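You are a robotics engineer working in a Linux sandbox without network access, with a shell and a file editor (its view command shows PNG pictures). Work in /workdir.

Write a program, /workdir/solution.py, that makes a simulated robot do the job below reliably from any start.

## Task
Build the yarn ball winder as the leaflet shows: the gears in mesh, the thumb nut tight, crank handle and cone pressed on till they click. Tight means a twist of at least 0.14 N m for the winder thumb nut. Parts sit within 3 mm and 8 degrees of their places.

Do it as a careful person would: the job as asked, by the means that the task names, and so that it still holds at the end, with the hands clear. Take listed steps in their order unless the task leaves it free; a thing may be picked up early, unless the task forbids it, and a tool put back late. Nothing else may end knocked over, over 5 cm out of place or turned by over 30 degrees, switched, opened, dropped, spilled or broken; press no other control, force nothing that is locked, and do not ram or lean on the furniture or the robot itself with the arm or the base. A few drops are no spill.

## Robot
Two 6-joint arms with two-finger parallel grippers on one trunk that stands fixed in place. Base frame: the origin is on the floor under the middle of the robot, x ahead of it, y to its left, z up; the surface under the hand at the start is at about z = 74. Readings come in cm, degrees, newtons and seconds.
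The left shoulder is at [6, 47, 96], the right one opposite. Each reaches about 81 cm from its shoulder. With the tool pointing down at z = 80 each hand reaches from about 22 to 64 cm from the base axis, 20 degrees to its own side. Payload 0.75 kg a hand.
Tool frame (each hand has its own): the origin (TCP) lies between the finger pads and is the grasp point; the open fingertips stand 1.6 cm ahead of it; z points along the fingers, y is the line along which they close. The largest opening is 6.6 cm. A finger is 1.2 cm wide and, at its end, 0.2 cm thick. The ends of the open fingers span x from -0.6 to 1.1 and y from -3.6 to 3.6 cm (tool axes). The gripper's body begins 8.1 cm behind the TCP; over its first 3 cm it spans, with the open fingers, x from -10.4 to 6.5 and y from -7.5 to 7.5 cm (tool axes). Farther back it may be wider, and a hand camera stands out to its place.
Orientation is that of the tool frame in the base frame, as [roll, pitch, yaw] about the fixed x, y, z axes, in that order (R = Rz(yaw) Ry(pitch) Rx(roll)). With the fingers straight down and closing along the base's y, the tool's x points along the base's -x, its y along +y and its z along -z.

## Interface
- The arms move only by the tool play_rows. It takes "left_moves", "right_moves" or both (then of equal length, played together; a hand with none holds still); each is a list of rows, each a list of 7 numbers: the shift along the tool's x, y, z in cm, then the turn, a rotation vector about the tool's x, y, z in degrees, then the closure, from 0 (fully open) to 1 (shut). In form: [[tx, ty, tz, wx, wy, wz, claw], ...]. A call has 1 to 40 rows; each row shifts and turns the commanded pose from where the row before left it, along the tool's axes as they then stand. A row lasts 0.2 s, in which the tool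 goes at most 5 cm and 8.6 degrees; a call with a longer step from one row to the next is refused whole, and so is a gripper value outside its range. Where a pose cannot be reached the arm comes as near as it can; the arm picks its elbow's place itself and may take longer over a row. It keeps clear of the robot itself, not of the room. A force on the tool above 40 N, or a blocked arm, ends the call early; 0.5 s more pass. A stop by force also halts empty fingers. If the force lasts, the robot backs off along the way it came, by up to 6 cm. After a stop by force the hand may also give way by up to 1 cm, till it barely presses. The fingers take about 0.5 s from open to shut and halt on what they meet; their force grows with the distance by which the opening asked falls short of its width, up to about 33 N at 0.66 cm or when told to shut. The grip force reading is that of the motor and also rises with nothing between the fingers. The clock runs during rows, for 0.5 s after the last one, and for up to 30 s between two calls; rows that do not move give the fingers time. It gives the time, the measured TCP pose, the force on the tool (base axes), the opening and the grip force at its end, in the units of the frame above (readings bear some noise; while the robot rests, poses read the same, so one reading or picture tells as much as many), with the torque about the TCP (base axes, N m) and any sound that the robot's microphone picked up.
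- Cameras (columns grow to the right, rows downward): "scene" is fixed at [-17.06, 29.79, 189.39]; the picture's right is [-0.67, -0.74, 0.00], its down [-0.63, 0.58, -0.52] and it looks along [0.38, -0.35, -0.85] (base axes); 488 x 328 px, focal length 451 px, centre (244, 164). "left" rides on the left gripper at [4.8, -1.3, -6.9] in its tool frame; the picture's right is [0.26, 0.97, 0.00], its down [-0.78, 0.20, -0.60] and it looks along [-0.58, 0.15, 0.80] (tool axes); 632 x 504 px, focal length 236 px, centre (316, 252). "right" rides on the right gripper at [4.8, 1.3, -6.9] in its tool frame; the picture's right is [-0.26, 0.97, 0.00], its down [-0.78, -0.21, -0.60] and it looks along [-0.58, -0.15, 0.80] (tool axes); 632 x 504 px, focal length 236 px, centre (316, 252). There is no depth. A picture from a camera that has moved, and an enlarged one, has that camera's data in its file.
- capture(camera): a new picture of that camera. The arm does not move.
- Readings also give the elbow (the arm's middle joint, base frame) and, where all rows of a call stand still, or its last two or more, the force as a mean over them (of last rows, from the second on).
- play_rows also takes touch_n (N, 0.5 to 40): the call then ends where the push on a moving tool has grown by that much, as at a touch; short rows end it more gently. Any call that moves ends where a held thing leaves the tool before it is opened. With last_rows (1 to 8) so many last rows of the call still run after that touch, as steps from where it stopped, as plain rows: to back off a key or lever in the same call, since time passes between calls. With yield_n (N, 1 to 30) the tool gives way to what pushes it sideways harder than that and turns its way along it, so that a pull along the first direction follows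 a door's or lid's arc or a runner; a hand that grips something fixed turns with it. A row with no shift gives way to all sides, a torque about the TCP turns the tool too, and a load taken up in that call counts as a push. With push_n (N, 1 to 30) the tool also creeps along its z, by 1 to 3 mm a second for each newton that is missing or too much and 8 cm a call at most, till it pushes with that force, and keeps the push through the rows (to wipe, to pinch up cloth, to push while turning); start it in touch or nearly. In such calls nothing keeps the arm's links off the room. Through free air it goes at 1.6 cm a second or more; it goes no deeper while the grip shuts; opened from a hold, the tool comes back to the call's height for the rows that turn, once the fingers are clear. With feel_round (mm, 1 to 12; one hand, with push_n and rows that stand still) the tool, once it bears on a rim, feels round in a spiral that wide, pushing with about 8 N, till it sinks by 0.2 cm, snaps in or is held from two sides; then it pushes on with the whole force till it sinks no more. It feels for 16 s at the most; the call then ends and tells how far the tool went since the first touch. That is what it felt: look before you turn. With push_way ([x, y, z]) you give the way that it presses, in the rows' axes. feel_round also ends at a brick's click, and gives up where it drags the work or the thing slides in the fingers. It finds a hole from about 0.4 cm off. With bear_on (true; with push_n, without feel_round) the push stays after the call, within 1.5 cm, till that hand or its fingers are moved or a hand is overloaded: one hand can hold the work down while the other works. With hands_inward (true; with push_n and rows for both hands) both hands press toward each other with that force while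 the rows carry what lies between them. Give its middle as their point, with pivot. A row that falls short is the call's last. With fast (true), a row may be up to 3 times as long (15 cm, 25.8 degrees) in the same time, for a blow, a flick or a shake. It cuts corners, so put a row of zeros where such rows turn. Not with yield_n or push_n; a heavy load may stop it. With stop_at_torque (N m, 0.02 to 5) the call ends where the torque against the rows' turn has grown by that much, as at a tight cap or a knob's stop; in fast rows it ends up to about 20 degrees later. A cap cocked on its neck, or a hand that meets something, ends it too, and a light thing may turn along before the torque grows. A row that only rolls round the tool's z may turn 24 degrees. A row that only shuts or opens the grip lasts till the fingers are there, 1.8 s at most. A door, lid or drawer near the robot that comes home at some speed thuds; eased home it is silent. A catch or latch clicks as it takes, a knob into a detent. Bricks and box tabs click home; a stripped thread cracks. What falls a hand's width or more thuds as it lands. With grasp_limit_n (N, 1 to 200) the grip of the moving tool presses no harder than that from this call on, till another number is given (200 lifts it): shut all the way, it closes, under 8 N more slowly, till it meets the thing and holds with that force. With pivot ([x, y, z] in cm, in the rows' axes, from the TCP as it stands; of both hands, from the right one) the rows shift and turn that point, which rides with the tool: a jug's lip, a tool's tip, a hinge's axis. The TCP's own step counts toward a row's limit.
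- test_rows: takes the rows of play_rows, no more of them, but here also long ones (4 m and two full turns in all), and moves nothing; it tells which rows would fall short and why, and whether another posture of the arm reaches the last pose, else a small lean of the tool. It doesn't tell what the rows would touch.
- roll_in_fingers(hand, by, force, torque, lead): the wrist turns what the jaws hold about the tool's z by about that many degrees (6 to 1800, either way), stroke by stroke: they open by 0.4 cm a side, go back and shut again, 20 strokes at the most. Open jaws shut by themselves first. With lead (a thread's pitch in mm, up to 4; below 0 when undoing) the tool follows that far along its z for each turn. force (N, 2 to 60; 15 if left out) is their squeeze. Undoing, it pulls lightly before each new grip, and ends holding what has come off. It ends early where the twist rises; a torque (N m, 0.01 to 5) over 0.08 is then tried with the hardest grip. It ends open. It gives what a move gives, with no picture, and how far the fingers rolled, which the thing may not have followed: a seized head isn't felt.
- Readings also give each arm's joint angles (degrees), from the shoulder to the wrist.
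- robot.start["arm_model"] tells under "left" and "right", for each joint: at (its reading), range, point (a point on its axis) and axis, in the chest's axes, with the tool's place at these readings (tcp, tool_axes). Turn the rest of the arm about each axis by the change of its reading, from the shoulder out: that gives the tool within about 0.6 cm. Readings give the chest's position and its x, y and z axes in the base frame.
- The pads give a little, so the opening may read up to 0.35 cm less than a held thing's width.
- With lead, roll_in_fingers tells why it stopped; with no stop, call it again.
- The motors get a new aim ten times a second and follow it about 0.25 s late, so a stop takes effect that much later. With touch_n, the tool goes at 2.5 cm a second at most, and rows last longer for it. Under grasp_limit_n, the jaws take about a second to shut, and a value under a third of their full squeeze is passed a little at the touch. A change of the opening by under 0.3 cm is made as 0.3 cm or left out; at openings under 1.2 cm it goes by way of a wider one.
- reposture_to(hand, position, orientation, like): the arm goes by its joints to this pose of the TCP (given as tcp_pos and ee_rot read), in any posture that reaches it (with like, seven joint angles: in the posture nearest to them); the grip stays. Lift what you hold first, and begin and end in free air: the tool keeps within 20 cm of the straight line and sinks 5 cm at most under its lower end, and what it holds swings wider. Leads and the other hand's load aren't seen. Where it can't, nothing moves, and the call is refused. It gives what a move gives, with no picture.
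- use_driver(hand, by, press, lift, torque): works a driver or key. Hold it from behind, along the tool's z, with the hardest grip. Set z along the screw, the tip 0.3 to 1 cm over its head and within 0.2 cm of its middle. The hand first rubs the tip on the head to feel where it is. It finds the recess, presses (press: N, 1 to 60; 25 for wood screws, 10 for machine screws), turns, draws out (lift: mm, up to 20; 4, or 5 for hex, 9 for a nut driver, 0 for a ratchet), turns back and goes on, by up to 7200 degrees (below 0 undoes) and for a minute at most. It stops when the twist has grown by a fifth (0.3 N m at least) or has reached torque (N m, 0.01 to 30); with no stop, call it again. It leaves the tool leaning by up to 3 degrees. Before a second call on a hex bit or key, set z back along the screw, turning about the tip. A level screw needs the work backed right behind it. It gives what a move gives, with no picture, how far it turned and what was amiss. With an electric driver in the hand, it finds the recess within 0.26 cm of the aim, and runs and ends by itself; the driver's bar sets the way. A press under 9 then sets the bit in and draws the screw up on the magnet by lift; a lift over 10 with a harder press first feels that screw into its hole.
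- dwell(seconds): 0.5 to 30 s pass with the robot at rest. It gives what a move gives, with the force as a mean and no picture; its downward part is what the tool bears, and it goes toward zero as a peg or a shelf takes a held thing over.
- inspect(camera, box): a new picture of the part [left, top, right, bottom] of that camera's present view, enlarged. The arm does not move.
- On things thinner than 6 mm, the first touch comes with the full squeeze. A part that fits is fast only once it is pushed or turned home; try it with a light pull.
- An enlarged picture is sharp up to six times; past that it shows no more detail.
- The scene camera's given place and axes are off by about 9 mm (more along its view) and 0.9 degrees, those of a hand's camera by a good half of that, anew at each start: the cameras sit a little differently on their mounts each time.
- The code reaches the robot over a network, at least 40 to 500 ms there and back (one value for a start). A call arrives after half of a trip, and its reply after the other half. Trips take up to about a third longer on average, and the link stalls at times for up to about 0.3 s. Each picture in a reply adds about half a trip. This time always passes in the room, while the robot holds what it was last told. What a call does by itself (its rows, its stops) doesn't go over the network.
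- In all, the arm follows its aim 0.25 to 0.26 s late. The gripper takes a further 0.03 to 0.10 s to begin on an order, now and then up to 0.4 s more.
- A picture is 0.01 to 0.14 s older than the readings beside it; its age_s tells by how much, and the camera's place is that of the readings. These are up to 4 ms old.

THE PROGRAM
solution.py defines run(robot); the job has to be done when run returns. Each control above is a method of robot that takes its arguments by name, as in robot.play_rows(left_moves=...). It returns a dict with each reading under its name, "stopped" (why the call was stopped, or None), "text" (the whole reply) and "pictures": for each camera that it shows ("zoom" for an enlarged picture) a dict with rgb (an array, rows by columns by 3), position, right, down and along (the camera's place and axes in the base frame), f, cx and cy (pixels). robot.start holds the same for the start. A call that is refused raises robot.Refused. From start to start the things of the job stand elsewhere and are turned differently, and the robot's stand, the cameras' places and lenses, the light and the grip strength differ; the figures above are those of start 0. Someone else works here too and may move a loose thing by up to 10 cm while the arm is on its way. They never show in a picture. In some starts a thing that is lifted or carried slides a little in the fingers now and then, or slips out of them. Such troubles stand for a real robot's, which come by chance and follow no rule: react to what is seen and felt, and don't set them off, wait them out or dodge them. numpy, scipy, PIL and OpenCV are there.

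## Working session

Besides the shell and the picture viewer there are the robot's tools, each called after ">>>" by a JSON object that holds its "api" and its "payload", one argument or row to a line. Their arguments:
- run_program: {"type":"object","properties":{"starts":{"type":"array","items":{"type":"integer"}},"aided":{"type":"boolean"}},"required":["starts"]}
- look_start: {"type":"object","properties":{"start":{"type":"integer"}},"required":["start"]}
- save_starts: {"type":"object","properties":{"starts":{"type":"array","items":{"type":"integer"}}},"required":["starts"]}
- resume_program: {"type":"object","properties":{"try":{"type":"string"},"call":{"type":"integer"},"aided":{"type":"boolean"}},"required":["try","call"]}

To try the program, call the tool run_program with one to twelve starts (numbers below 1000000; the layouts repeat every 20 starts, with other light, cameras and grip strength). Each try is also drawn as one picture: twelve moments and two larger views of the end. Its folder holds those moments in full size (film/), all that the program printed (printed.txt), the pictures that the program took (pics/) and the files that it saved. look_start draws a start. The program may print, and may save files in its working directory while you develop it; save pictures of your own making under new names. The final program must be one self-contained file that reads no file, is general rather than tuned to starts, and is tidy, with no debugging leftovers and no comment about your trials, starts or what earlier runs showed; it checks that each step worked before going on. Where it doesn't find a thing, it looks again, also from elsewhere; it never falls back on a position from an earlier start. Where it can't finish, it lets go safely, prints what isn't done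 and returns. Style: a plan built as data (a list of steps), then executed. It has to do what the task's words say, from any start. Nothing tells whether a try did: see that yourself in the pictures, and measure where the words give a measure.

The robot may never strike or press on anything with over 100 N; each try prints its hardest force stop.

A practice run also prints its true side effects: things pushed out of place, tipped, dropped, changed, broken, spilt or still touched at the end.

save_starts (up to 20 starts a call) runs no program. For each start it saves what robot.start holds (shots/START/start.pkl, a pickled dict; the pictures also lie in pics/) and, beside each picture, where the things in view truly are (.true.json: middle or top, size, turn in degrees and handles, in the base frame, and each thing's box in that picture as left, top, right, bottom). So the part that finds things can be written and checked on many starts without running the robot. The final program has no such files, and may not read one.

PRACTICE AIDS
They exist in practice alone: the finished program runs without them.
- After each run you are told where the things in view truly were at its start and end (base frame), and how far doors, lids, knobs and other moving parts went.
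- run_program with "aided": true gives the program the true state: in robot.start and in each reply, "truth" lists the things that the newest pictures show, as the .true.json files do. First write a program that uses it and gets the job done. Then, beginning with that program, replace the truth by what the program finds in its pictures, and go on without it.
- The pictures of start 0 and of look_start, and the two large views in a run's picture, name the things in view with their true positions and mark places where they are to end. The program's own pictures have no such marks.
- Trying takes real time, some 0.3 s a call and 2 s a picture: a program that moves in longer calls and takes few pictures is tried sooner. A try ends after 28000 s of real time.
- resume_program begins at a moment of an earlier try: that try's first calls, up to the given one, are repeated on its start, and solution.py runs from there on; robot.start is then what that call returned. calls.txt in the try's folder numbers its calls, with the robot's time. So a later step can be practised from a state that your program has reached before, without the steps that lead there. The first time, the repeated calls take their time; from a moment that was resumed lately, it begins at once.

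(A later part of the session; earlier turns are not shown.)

>>> {"api": "run_program", "payload": {
  "starts": [46,30,31,33,32,37,49]
}}

```text
start 46: the program ran to its end; ended at 1045 s after 546 calls; force stops 0; side effects: none; picture: runs/028_start46/film.png
truly, at the start (base frame, cm): brass spacer middle [31.0, -32.4, 74.5], turned -143.0 degrees; brass spacer middle [39.3, 19.5, 74.5], turned 138.0 degrees; large gear middle [52.8, -33.2, 75.7], turned -21.0 degrees; small gear middle [35.5, 6.0, 76.0], turned 47.0 degrees; yarn guide middle [50.5, 12.3, 80.0], turned -87.0 degrees; winder thumb nut middle [51.7, -3.5, 74.6], turned 12.0 degrees; crank handle middle [34.7, -11.6, 74.9], turned -153.0 degrees; winding cone middle [32.7, -42.6, 76.6], turned -56.0 degrees; parts holder middle [50.6, 9.3, 75.6], turned -87.0 degrees; safety pin box middle [47.5, 29.0, 74.8], turned -97.0 degrees; teal mailer right inner wall middle [37.8, 37.7, 74.1], turned to 0.0 degrees (shut 90.0, open 0.0); leaflet middle [73.2, -13.0, 87.3], turned -90.0 degrees
truly, at the end (base frame, cm): brass spacer middle [43.2, -18.7, 76.5], turned 65.0 degrees; large gear middle [43.2, -18.7, 78.7], turned 4.0 degrees; small gear middle [43.2, -9.5, 79.0], turned 19.0 degrees; yarn guide middle [43.2, -1.3, 80.2], turned -91.0 degrees; winder thumb nut middle [43.2, -18.7, 80.5], turned 59.0 degrees; crank handle middle [47.6, -18.4, 80.7], turned -143.0 degrees; winding cone middle [43.2, -9.5, 83.8], turned -163.0 degrees; teal mailer right inner wall middle [37.8, 37.7, 74.1], turned to 0.0 degrees (shut 90.0, open 0.0); teal mailer right front ear middle [28.1, 46.1, 74.1], turned to -0.0 degrees (shut 90.0, open 0.0); teal mailer right wall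 top middle [37.8, 41.4, 74.1], turned to 0.0 degrees (shut 90.0, open 0.0); teal mailer right outer wall middle [37.8, 45.2, 74.1], turned to 0.0 degrees (shut 90.0, open 0.0); safety pin box middle [47.5, 29.0, 74.8], turned -97.0 degrees; teal mailer right back ear middle [47.5, 46.1, 74.1], turned to 0.0 degrees (shut 90.0, open 0.0); teal mailer front wall middle [28.0, 59.0, 74.1], turned to 0.0 degrees (shut 90.0, open 0.0); teal mailer middle [37.8, 59.0, 74.1], turned -90.0 degrees
truly, parts that move: teal mailer right inner wall turns from 90 (shut) to 0 (open) degrees: 0 at the start, 0 to 0 on the way, 0 at the end; teal mailer right front ear turns from 90 (shut) to 0 (open) degrees: -0 at the start, -0 to -0 on the way, -0 at the end; teal mailer right wall top turns from 90 (shut) to 0 (open) degrees: 0 at the start, 0 to 0 on the way, 0 at the end; teal mailer right outer wall turns from 90 (shut) to 0 (open) degrees: 0 at the start, 0 to 0 on the way, 0 at the end; teal mailer right back ear turns from 90 (shut) to 0 (open) degrees: 0 at the start, 0 to 0 on the way, 0 at the end; teal mailer front wall turns from 90 (shut) to 0 (open) degrees: 0 at the start, 0 to 0 on the way, 0 at the end; teal mailer right lid wing turns from 90 (shut) to 0 (open) degrees: 0 at the start, 0 to 0 on the way, 0 at the end
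 LEFT 0 calls 546 views 185 cpu 225 MB 458

start 30: the program ran to its end; ended at 936 s after 479 calls; force stops 0; side effects: none; picture: runs/028_start30/film.png
truly, at the start (base frame, cm): brass spacer middle [29.7, -38.6, 74.5], turned 87.0 degrees; brass spacer middle [25.9, -1.8, 74.5], turned -5.0 degrees; large gear middle [43.6, -44.3, 75.7], turned -57.0 degrees; small gear middle [50.0, -23.7, 76.0], turned -6.0 degrees; yarn guide middle [50.3, 8.4, 80.0], turned -110.0 degrees; winder thumb nut middle [28.1, -16.4, 74.6], turned 161.0 degrees; crank handle middle [48.3, -3.2, 74.9], turned -11.0 degrees; winding cone middle [23.8, -25.4, 76.5], turned 5.0 degrees; parts holder middle [49.2, 5.5, 75.6], turned -110.0 degrees; safety pin box middle [42.5, 24.0, 74.8], turned -97.0 degrees; teal mailer right inner wall middle [32.8, 32.7, 74.1], turned to 0.0 degrees (shut 90.0, open 0.0); leaflet middle [68.4, -18.7, 87.3], turned -90.0 degrees; teal mailer right wall top middle [32.8, 36.4, 74.1], turned to 0.0 degrees (shut 90.0, open 0.0)
truly, at the end (base frame, cm): brass spacer middle [38.2, -14.5, 76.5], turned -32.0 degrees; large gear middle [38.2, -23.7, 78.7], turned -16.0 degrees; small gear middle [38.2, -14.5, 79.0], turned 10.0 degrees; yarn guide middle [38.2, -6.3, 80.2], turned -90.0 degrees; winder thumb nut middle [38.2, -23.7, 80.6], turned 139.0 degrees; crank handle middle [42.4, -24.9, 80.7], turned -117.0 degrees; winding cone middle [38.2, -14.5, 83.8], turned 104.0 degrees; teal mailer right inner wall middle [32.8, 32.7, 74.1], turned to 0.0 degrees (shut 90.0, open 0.0); teal mailer right wall top middle [32.8, 36.4, 74.1], turned to 0.0 degrees (shut 90.0, open 0.0); teal mailer right outer wall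 middle [32.8, 40.2, 74.1], turned to 0.0 degrees (shut 90.0, open 0.0); safety pin box middle [42.5, 24.0, 74.8], turned -97.0 degrees; teal mailer right back ear middle [42.5, 41.1, 74.1], turned to 0.0 degrees (shut 90.0, open 0.0); teal mailer middle [32.8, 54.0, 74.1], turned -90.0 degrees; teal mailer back wall middle [42.7, 54.0, 74.1], turned to -0.0 degrees (shut 90.0, open 0.0); teal mailer right lid wing middle [52.4, 42.2, 74.1], turned to 0.0 degrees (shut 90.0, open 0.0)
truly, parts that move: teal mailer right inner wall turns from 90 (shut) to 0 (open) degrees: 0 at the start, 0 to 0 on the way, 0 at the end; teal mailer right wall top turns from 90 (shut) to 0 (open) degrees: 0 at the start, 0 to 0 on the way, 0 at the end; teal mailer right outer wall turns from 90 (shut) to 0 (open) degrees: 0 at the start, 0 to 0 on the way, 0 at the end; teal mailer right back ear turns from 90 (shut) to 0 (open) degrees: 0 at the start, 0 to 0 on the way, 0 at the end; teal mailer back wall turns from 90 (shut) to 0 (open) degrees: -0 at the start, -0 to -0 on the way, -0 at the end; teal mailer right lid wing turns from 90 (shut) to 0 (open) degrees: 0 at the start, 0 to 0 on the way, 0 at the end; teal mailer right front ear turns from 90 (shut) to 0 (open) degrees: -0 at the start, -0 to -0 on the way, -0 at the end; teal mailer front wall turns from 90 (shut) to 0 (open) degrees: 0 at the start, 0 to 0 on the way, 0 at the end
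spacer on the plain axle: the right arm stopped in row 8 (right hand): the held thing left the tool; the commanded pose is now the measured one
 LEFT 0 calls 479 views 166 cpu 203 MB 457

start 31: the program ran to its end; ended at 1163 s after 473 calls; force stops 0; side effects: none; picture: runs/028_start31/film.png
truly, at the start (base frame, cm): brass spacer middle [28.3, -8.5, 74.5], turned -11.0 degrees; brass spacer middle [36.8, -35.7, 74.5], turned 175.0 degrees; large gear middle [58.3, -45.4, 75.7], turned 7.0 degrees; small gear middle [32.4, 2.2, 76.0], turned 96.0 degrees; yarn guide middle [44.0, 10.8, 80.0], turned -79.0 degrees; winder thumb nut middle [27.1, -31.7, 74.6], turned 140.0 degrees; crank handle middle [41.3, -26.5, 76.9], turned -128.0 degrees; winding cone middle [38.7, -47.8, 76.5], turned -147.0 degrees; parts holder middle [44.6, 7.9, 75.6], turned -79.0 degrees; safety pin box middle [47.5, 24.0, 74.8], turned -97.0 degrees; leaflet middle [66.2, -14.3, 87.3], turned -83.0 degrees; teal mailer right inner wall middle [37.8, 32.7, 74.1], turned to 0.0 degrees (shut 90.0, open 0.0)
truly, at the end (base frame, cm): brass spacer middle [43.2, -14.5, 76.5], turned -28.0 degrees; brass spacer middle [43.2, -23.7, 76.5], turned -167.0 degrees; large gear middle [43.2, -23.7, 78.7], turned -21.0 degrees; small gear middle [43.2, -14.5, 79.0], turned 47.0 degrees; yarn guide middle [43.2, -6.3, 80.2], turned -90.0 degrees; winder thumb nut middle [43.2, -23.7, 80.6], turned 136.0 degrees; crank handle middle [47.3, -25.3, 80.7], turned -48.0 degrees; winding cone middle [43.2, -14.5, 83.8], turned 151.0 degrees; teal mailer right front ear middle [28.1, 41.1, 74.1], turned to -0.0 degrees (shut 90.0, open 0.0); teal mailer right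 inner wall middle [37.8, 32.7, 74.1], turned to 0.0 degrees (shut 90.0, open 0.0); teal mailer right wall top middle [37.8, 36.4, 74.1], turned to 0.0 degrees (shut 90.0, open 0.0); teal mailer right outer wall middle [37.8, 40.2, 74.1], turned to 0.0 degrees (shut 90.0, open 0.0); safety pin box middle [47.5, 24.0, 74.8], turned -97.0 degrees; teal mailer front wall middle [28.0, 54.0, 74.1], turned to 0.0 degrees (shut 90.0, open 0.0); teal mailer middle [37.8, 54.0, 74.1], turned -90.0 degrees; parts holder middle [44.3, 8.0, 75.6], turned -78.0 degrees
truly, parts that move: teal mailer right inner wall turns from 90 (shut) to 0 (open) degrees: 0 at the start, 0 to 0 on the way, 0 at the end; teal mailer right front ear turns from 90 (shut) to 0 (open) degrees: -0 at the start, -0 to -0 on the way, -0 at the end; teal mailer right wall top turns from 90 (shut) to 0 (open) degrees: 0 at the start, 0 to 0 on the way, 0 at the end; teal mailer right outer wall turns from 90 (shut) to 0 (open) degrees: 0 at the start, 0 to 0 on the way, 0 at the end; teal mailer front wall turns from 90 (shut) to 0 (open) degrees: 0 at the start, 0 to 0 on the way, 0 at the end; teal mailer right back ear turns from 90 (shut) to 0 (open) degrees: 0 at the start, 0 to 0 on the way, 0 at the end; teal mailer right lid wing turns from 90 (shut) to 0 (open) degrees: 0 at the start, 0 to 0 on the way, 0 at the end
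large gear on the threaded axle: the large gear is not where it was
 LEFT 0 calls 473 views 167 cpu 229 MB 458

start 33: the program ran to its end; ended at 1053 s after 533 calls; force stops 0; side effects: none; picture: runs/028_start33/film.png
truly, at the start (base frame, cm): brass spacer middle [35.4, -11.2, 74.5], turned -107.0 degrees; brass spacer middle [37.6, -32.2, 74.5], turned -132.0 degrees; large gear middle [49.3, -37.3, 75.7], turned -15.0 degrees; small gear middle [32.4, 0.2, 76.0], turned 87.0 degrees; yarn guide middle [56.9, 13.3, 80.0], turned -108.0 degrees; winder thumb nut middle [34.9, -16.9, 74.6], turned 22.0 degrees; crank handle middle [57.8, -24.6, 74.9], turned -36.0 degrees; winding cone middle [33.3, -42.6, 76.6], turned -90.0 degrees; parts holder middle [56.0, 10.4, 75.6], turned -108.0 degrees; safety pin box middle [52.5, 29.0, 74.8], turned -97.0 degrees; teal mailer right inner wall middle [42.8, 37.7, 74.1], turned to 0.0 degrees (shut 90.0, open 0.0)
truly, at the end (base frame, cm): brass spacer middle [48.2, -9.5, 76.5], turned -121.0 degrees; large gear middle [48.2, -18.7, 78.7], turned 22.0 degrees; small gear middle [48.2, -9.5, 79.0], turned 53.0 degrees; yarn guide middle [48.2, -1.3, 80.2], turned -90.0 degrees; winder thumb nut middle [48.2, -18.7, 80.6], turned 34.0 degrees; crank handle middle [52.2, -17.1, 80.7], turned -63.0 degrees; winding cone middle [48.2, -9.5, 83.8], turned -120.0 degrees; teal mailer right front ear middle [33.1, 46.1, 74.1], turned to -0.0 degrees (shut 90.0, open 0.0); teal mailer right inner wall middle [42.8, 37.7, 74.1], turned to 0.0 degrees (shut 90.0, open 0.0); teal mailer right wall top middle [42.8, 41.4, 74.1], turned to 0.0 degrees (shut 90.0, open 0.0); teal mailer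 right outer wall middle [42.8, 45.2, 74.1], turned to 0.0 degrees (shut 90.0, open 0.0); safety pin box middle [52.5, 29.0, 74.8], turned -97.0 degrees; teal mailer front wall middle [33.0, 59.0, 74.1], turned to 0.0 degrees (shut 90.0, open 0.0); teal mailer right back ear middle [52.5, 46.1, 74.1], turned to 0.0 degrees (shut 90.0, open 0.0); teal mailer middle [42.8, 59.0, 74.1], turned -90.0 degrees
truly, parts that move: teal mailer right inner wall turns from 90 (shut) to 0 (open) degrees: 0 at the start, 0 to 0 on the way, 0 at the end; teal mailer right front ear turns from 90 (shut) to 0 (open) degrees: -0 at the start, -0 to -0 on the way, -0 at the end; teal mailer right wall top turns from 90 (shut) to 0 (open) degrees: 0 at the start, 0 to 0 on the way, 0 at the end; teal mailer right outer wall turns from 90 (shut) to 0 (open) degrees: 0 at the start, 0 to 0 on the way, 0 at the end; teal mailer front wall turns from 90 (shut) to 0 (open) degrees: 0 at the start, 0 to 0 on the way, 0 at the end; teal mailer right back ear turns from 90 (shut) to 0 (open) degrees: 0 at the start, 0 to 0 on the way, 0 at the end; teal mailer right lid wing turns from 90 (shut) to 0 (open) degrees: 0 at the start, 0 to 0 on the way, 0 at the end
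large gear on the threaded axle: the right arm stopped in row 9 (right hand): the held thing left the tool; the commanded pose is now the measured one
large gear on the threaded axle: the large gear is not where it was
 LEFT 0 calls 533 views 184 cpu 219 MB 455

start 32: the program ran to its end; ended at 803 s after 370 calls; force stops 0; side effects: none; picture: runs/028_start32/film.png
truly, at the start (base frame, cm): brass spacer middle [38.3, -22.8, 74.5], turned 43.0 degrees; brass spacer middle [37.2, -1.3, 74.5], turned -31.0 degrees; large gear middle [59.8, -34.2, 75.7], turned 179.0 degrees; small gear middle [62.3, -10.7, 76.0], turned 61.0 degrees; yarn guide middle [52.5, 7.6, 80.0], turned -123.0 degrees; winder thumb nut middle [36.7, -29.1, 74.6], turned 38.0 degrees; crank handle middle [58.9, -22.2, 74.9], turned 27.0 degrees; winding cone middle [35.1, -42.3, 76.6], turned -106.0 degrees; parts holder middle [50.8, 5.1, 75.6], turned -123.0 degrees; safety pin box middle [52.5, 19.0, 74.8], turned -97.0 degrees; teal mailer right inner wall middle [42.8, 27.7, 74.1], turned to 0.0 degrees (shut 90.0, open 0.0); teal mailer right wall top middle [42.8, 31.4, 74.1], turned to 0.0 degrees (shut 90.0, open 0.0); teal mailer right outer wall middle [42.8, 35.2, 74.1], turned to 0.0 degrees (shut 90.0, open 0.0); teal mailer right front ear middle [33.1, 36.1, 74.1], turned to -0.0 degrees (shut 90.0, open 0.0)
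truly, at the end (base frame, cm): brass spacer middle [48.2, -19.5, 76.5], turned 52.0 degrees; brass spacer middle [48.2, -28.7, 76.5], turned -76.0 degrees; large gear middle [48.2, -28.7, 78.7], turned -172.0 degrees; small gear middle [48.2, -19.5, 79.0], turned -17.0 degrees; yarn guide middle [52.5, 7.6, 80.0], turned -123.0 degrees; winder thumb nut middle [48.2, -28.7, 80.5], turned 28.0 degrees; crank handle middle [53.4, -44.0, 76.4], turned -114.0 degrees; winding cone middle [35.1, -42.3, 76.6], turned -106.0 degrees; teal mailer right front ear middle [33.1, 36.1, 74.1], turned to -0.0 degrees (shut 90.0, open 0.0); teal mailer front wall middle [33.0, 49.0, 74.1], turned to 0.0 degrees (shut 90.0, open 0.0); teal mailer right outer wall middle [42.8, 35.2, 74.1], turned to 0.0 degrees (shut 90.0, open 0.0); teal mailer right wall top middle [42.8, 31.4, 74.1], turned to 0.0 degrees (shut 90.0, open 0.0); teal mailer right inner wall middle [42.8, 27.7, 74.1], turned to 0.0 degrees (shut 90.0, open 0.0); teal mailer middle [42.8, 49.0, 74.1], turned -90.0 degrees; teal mailer right back ear middle [52.5, 36.1, 74.1], turned to 0.0 degrees (shut 90.0, open 0.0); safety pin box middle [52.5, 19.0, 74.8], turned -97.0 degrees
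truly, parts that move: teal mailer right inner wall turns from 90 (shut) to 0 (open) degrees: 0 at the start, 0 to 0 on the way, 0 at the end; teal mailer right wall top turns from 90 (shut) to 0 (open) degrees: 0 at the start, 0 to 0 on the way, 0 at the end; teal mailer right outer wall turns from 90 (shut) to 0 (open) degrees: 0 at the start, 0 to 0 on the way, 0 at the end; teal mailer right front ear turns from 90 (shut) to 0 (open) degrees: -0 at the start, -0 to -0 on the way, -0 at the end; teal mailer front wall turns from 90 (shut) to 0 (open) degrees: 0 at the start, 0 to 0 on the way, 0 at the end; teal mailer right back ear turns from 90 (shut) to 0 (open) degrees: 0 at the start, 0 to 0 on the way, 0 at the end; teal mailer right lid wing turns from 90 (shut) to 0 (open) degrees: 0 at the start, 0 to 0 on the way, 0 at the end
spacer on the plain axle: the spacer is not where it was
crank handle pressed on to the large gear's pin: the right hand has no clear way
crank handle pressed on to the large gear's pin: the right hand has no clear way
crank handle pressed on to the large gear's pin: the right hand has no clear way
crank handle pressed on to the large gear's pin: the right hand has no clear way
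crank handle presse LEFT 3 calls 370 views 125 cpu 226 MB 459

start 37: the program ran to its end; ended at 1271 s after 608 calls; force stops 0; side effects: none; picture: runs/028_start37/film.png
truly, at the start (base frame, cm): brass spacer middle [45.0, -13.6, 74.5], turned -132.0 degrees; brass spacer middle [63.0, -4.6, 74.5], turned 19.0 degrees; large gear middle [56.2, -39.0, 75.7], turned -6.0 degrees; small gear middle [38.9, 12.9, 76.0], turned -163.0 degrees; yarn guide middle [63.1, 10.3, 80.0], turned -98.0 degrees; winder thumb nut middle [36.9, -4.6, 74.6], turned 92.0 degrees; crank handle middle [38.1, -13.8, 74.9], turned -117.0 degrees; winding cone middle [35.8, -23.2, 76.6], turned -166.0 degrees; parts holder middle [62.7, 7.3, 75.6], turned -98.0 degrees; safety pin box middle [57.5, 29.0, 74.8], turned -97.0 degrees; teal mailer right inner wall middle [47.8, 37.7, 74.1], turned to 0.0 degrees (shut 90.0, open 0.0)
truly, at the end (base frame, cm): brass spacer middle [53.2, -9.5, 76.5], turned -133.0 degrees; brass spacer middle [53.2, -18.7, 76.5], turned 92.0 degrees; large gear middle [53.2, -18.7, 78.7], turned 23.0 degrees; small gear middle [53.2, -9.5, 79.0], turned -155.0 degrees; yarn guide middle [53.2, -1.3, 80.2], turned -89.0 degrees; winder thumb nut middle [53.2, -18.7, 80.6], turned 94.0 degrees; crank handle middle [57.2, -17.0, 80.7], turned -149.0 degrees; winding cone middle [53.2, -9.5, 83.8], turned 81.0 degrees; teal mailer right front ear middle [38.1, 46.1, 74.1], turned to -0.0 degrees (shut 90.0, open 0.0); teal mailer right inner wall middle [47.8, 37.7, 74.1], turned to 0.0 degrees (shut 90.0, open 0.0); teal mailer right wall top middle [47.8, 41.4, 74.1], turned to 0.0 degrees (shut 90.0, open 0.0); teal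 mailer right outer wall middle [47.8, 45.2, 74.1], turned to 0.0 degrees (shut 90.0, open 0.0); teal mailer front wall middle [38.0, 59.0, 74.1], turned to 0.0 degrees (shut 90.0, open 0.0); safety pin box middle [57.5, 29.0, 74.8], turned -97.0 degrees
truly, parts that move: teal mailer right inner wall turns from 90 (shut) to 0 (open) degrees: 0 at the start, 0 to 0 on the way, 0 at the end; teal mailer right front ear turns from 90 (shut) to 0 (open) degrees: -0 at the start, -0 to -0 on the way, -0 at the end; teal mailer right wall top turns from 90 (shut) to 0 (open) degrees: 0 at the start, 0 to 0 on the way, 0 at the end; teal mailer right outer wall turns from 90 (shut) to 0 (open) degrees: 0 at the start, 0 to 0 on the way, 0 at the end; teal mailer front wall turns from 90 (shut) to 0 (open) degrees: 0 at the start, 0 to 0 on the way, 0 at the end; teal mailer right lid wing turns from 90 (shut) to 0 (open) degrees: 0 at the start, 0 to 0 on the way, 0 at the end; teal mailer back wall turns from 90 (shut) to 0 (open) degrees: -0 at the start, -0 to -0 on the way, -0 at the end
large gear on the threaded axle: the right arm stopped in row 5 (right hand): the held thing left the tool; the commanded pose is now the measured one
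crank handle pressed on to the large gear's pin: the crank handle does not slide on
crank handle pressed on to the large gear's pin: the crank handle does not slide on
cone pressed on to the small gear: the right hand has no clear way
 LEFT 0 calls 608 views 206 cpu 232 MB 452

start 49: the program ran to its end; ended at 1288 s after 635 calls; force stops 0; side effects: none; picture: runs/028_start49/film.png
truly, at the start (base frame, cm): brass spacer middle [61.6, 15.4, 74.5], turned 43.0 degrees; brass spacer middle [41.6, -5.0, 74.5], turned -46.0 degrees; large gear middle [55.9, -32.6, 75.7], turned 103.0 degrees; small gear middle [31.9, 0.0, 76.0], turned 30.0 degrees; yarn guide middle [57.7, 6.0, 80.0], turned -69.0 degrees; winder thumb nut middle [57.1, -20.0, 74.6], turned -29.0 degrees; crank handle middle [42.4, -3.5, 75.5], turned -169.0 degrees; winding cone middle [36.7, -41.5, 76.6], turned -169.0 degrees; safety pin box middle [52.5, 29.0, 74.8], turned -97.0 degrees; teal mailer right inner wall middle [42.8, 37.7, 74.1], turned to 0.0 degrees (shut 90.0, open 0.0); parts holder middle [58.8, 3.2, 75.6], turned -69.0 degrees; teal mailer right wall top middle [42.8, 41.4, 74.1], turned to 0.0 degrees (shut 90.0, open 0.0); teal mailer right front ear middle [33.1, 46.1, 74.1], turned to -0.0 degrees (shut 90.0, open 0.0); teal mailer right outer wall middle [42.8, 45.2, 74.1], turned to 0.0 degrees (shut 90.0, open 0.0)
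truly, at the end (base frame, cm): brass spacer middle [48.2, -18.7, 76.5], turned -8.0 degrees; brass spacer middle [48.2, -9.5, 76.5], turned -60.0 degrees; large gear middle [48.2, -18.7, 78.7], turned 153.0 degrees; small gear middle [48.2, -9.5, 79.0], turned 37.0 degrees; yarn guide middle [48.2, -1.3, 80.2], turned -90.0 degrees; winder thumb nut middle [48.2, -18.7, 80.5], turned -78.0 degrees; crank handle middle [44.3, -16.7, 80.7], turned -91.0 degrees; winding cone middle [48.2, -9.5, 83.8], turned 158.0 degrees; teal mailer right front ear middle [33.1, 46.1, 74.1], turned to -0.0 degrees (shut 90.0, open 0.0); teal mailer right inner wall middle [42.8, 37.7, 74.1], turned to 0.0 degrees (shut 90.0, open 0.0); teal mailer right wall top middle [42.8, 41.4, 74.1], turned to 0.0 degrees (shut 90.0, open 0.0); teal mailer right outer wall middle [42.8, 45.2, 74.1], turned to 0.0 degrees (shut 90.0, open 0.0); safety pin box middle [52.5, 29.0, 74.8], turned -97.0 degrees; teal mailer front wall middle [33.0, 59.0, 74.1], turned to 0.0 degrees (shut 90.0, open 0.0); teal mailer middle [42.8, 59.0, 74.1], turned -90.0 degrees
truly, parts that move: teal mailer right inner wall turns from 90 (shut) to 0 (open) degrees: 0 at the start, 0 to 0 on the way, 0 at the end; teal mailer right wall top turns from 90 (shut) to 0 (open) degrees: 0 at the start, 0 to 0 on the way, 0 at the end; teal mailer right front ear turns from 90 (shut) to 0 (open) degrees: -0 at the start, -0 to -0 on the way, -0 at the end; teal mailer right outer wall turns from 90 (shut) to 0 (open) degrees: 0 at the start, 0 to 0 on the way, 0 at the end; teal mailer front wall turns from 90 (shut) to 0 (open) degrees: 0 at the start, 0 to 0 on the way, 0 at the end; teal mailer right back ear turns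 from 90 (shut) to 0 (open) degrees: 0 at the start, 0 to 0 on the way, 0 at the end; teal mailer lid turns from 90 (shut) to 0 (open) degrees: -0 at the start, -0 to -0 on the way, -0 at the end
crank handle pressed on to the large gear's pin: the crank handle is not where it was
crank handle pressed on to the large gear's pin: the crank handle stands too high
 LEFT 0 calls 635 views 205 cpu 281 MB 455
```

```bash
cd /workdir && wc -l m/*.py && ls runs | tail -12 && cat runs/028_start32/printed.txt | tail -40
```

```text
   118 m/a_geometry.py
   235 m/b_shapes.py
   189 m/c_arm.py
   162 m/d_vision.py
   127 m/e_things.py
   253 m/f_finding.py
   113 m/g_bench.py
   176 m/h_looking.py
   297 m/i_planning.py
   312 m/j_handling.py
   107 m/k_fastening.py
    55 m/l_steps.py
    50 m/w_plan.py
  2194 total
027_start35
027_start36
027_start37
027_start38
027_start39
028_start30
028_start31
028_start32
028_start33
028_start37
028_start46
028_start49
spacer on the plain axle: the spacer is not where it was
crank handle pressed on to the large gear's pin: the right hand has no clear way
crank handle pressed on to the large gear's pin: the right hand has no clear way
crank handle pressed on to the large gear's pin: the right hand has no clear way
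crank handle pressed on to the large gear's pin: the right hand has no clear way
crank handle presse LEFT 3 calls 370 views 125 cpu 226 MB 459
```

```bash
cd /workdir && cat m/g_bench.py
```

```text
# ---------------------------------------------------------------- moving among the things

WALL = -62.0
LOW_FLOOR, HIGH_FLOOR = TABLE - 0.3, TABLE + 12
ROBOT_DECK = Kind("robot's deck", Shape().box((-20, 18.5), (-62, 62), (80.5, 83.5)), None, 0, UPRIGHT)
PARKING = {"left": hand_pose((27, 33, 106), -15, 0), "right": hand_pose((27, -36, 106), 15, 0)}
TRAVEL_LEVELS = (0, 79, 81, 83, 86, 90, 95, 100, 106)


class Bench:
    """The two arms and everything that is known to stand around them.

    arm is the one at work. The hands stay above floor, which is high while things are being sought.
    edge is the x at which the table begins. mirages are the places where a part was sought in vain.
    home is where the calibration put the base; each close look at the base may shift it a little from there.
    """

    def __init__(self, robot):
        self.robot = robot
        self.arms = [Arm(robot, "right"), Arm(robot, "left")]
        self.things = [Thing(ROBOT_DECK, frame())]
        self.floor = HIGH_FLOOR
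        self.base = self.home = self.edge = self.lost = None
        self.mirages = []

    def named(self, name):
        return [thing for thing in self.things if thing.name == name]

    def others(self, *left_out):
        return [thing for thing in self.things if thing not in left_out]

    def loose(self, kind=None):
        return [thing for thing in self.things if thing.kind.grips and not thing.fitted and kind in (None, thing.kind)]

    def lose(self, part):
        """Forgets where the part is, but for a hint as to where to look first."""
        part.put(part.pose)
        self.lost = part
        self.mirages.append(part)
        self.things = self.others(part, *self.named(HOLDER.name) * (part.kind is GUIDE))

    def room(self, tools, points, left_out=()):
        """For each tool pose, by how much the points (x, y, z, room needed) stay clear of everything."""
        places = np.einsum("kij,nj->kni", tools[:, :3, :3], points[:, :3]) + tools[:, None, :3, 3]
        gaps = np.minimum(places[..., 2] - self.floor, places[..., 1] - WALL)
        for thing in self.others(*left_out):
            local = apply(invert(thing.pose), places)
            near = ((local > thing.shape.corners.min(0) - 3) & (local < thing.shape.corners.max(0) + 3)).all(-1)
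            if near.any():
                gaps[near] = np.minimum(gaps[near], thing.shape.distance(local[near]))
        return np.minimum(gaps - points[:, 3], 2).min(1)

    def route(self, arm, start, goal, points, left_out=(), margin=1.0):
        """The lowest clear way between two tool poses, as joint angles at its corners; or None."""
        ends = np.array([start, goal])
        at_ends = self.room(ends, points, left_out) - 0.15
        for back, widening, level in product((0, 8), (0.2, 0.03), TRAVEL_LEVELS):
            if 0 < level < ends[:, 2, 3].min():
                continue
            drawn_back = backed(start, back)
            raised = [shifted(pose, UP * max(level - pose[2, 3], 0)) for pose in (drawn_back, goal)]
            middle = [np.clip(arm.joints_at(pose), JOINT_LOW, JOINT_HIGH) for pose in (drawn_back, *raised)]
            corners = [arm.joints_at(start), *middle, arm.joints_at(goal)]
            tools = np.array([arm.tool_at(q, arm.errors) for q in eased(corners, 1.5 * DEG)])
            gone = np.linalg.norm(tools[:, None, :3, 3] - ends[:, :3, 3], axis=2)
            if (self.room(tools, points, left_out) >= np.minimum((at_ends + widening * gone).min(1), margin)).all():
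                return corners
        return None

    def travel(self, arm, goal):
        """Takes the hand, with whatever it holds, to the goal; the other hand gets out of its way first."""
        for other in self.arms:
            if other is not arm and np.linalg.norm((other.pose - PARKING[other.side])[:3, 3]) > 4:
                self.arm = other
                self.go(other, PARKING[other.side])
        self.arm = arm
        self.go(arm, goal)

    def go(self, arm, goal):
        points = moving_points(round(arm.opening, 1), arm.held, arm.held and arm.held.local)
        corners = self.route(arm, arm.pose, goal, points, [arm.held])
        if corners is None:
            raise Setback(f"the {arm.side} hand has no clear way")
        arm.follow(eased(corners, (3 if arm.held else 4) * DEG), rest=2)
        arm.learn_lag()


def eased(corners, step):
    """Joint angles along the corners, about step apart, slowing down at each corner."""
    path = [corners[0]]
    for a, b in zip(corners, corners[1:]):
        span = abs((b - a) * [1, 1, 1, 0.6, 0.6, 0.5]).max()
        if span > 0.05 * DEG:
            shares = np.linspace(0, 1, int(span / step) + 4)[1:]
            path += [a + (b - a) * share ** 2 * (3 - 2 * share) for share in shares]
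    return path


def moving_points(opening, held=None, local=None):
    """The points of the hand, and of the thing that it holds at the pose local."""
    if held is None:
        return hand_points(opening)
    skin = apply(local, np.r_[held.shape.corners, held.shape.points])
    return np.r_[hand_points(opening), np.c_[skin, np.zeros(len(skin))]]


def strain(q):
    """The cost of a posture: it rises near the ends of the joints' ranges, and is infinite beyond them."""
    room = np.minimum(q - JOINT_LOW, JOINT_HIGH - q).clip(-DEG) / DEG
    return np.where(room.min(-1) > -1, (np.exp(-room / 10) + 8 * np.exp(-room / 1.5)).sum(-1), np.inf)
```

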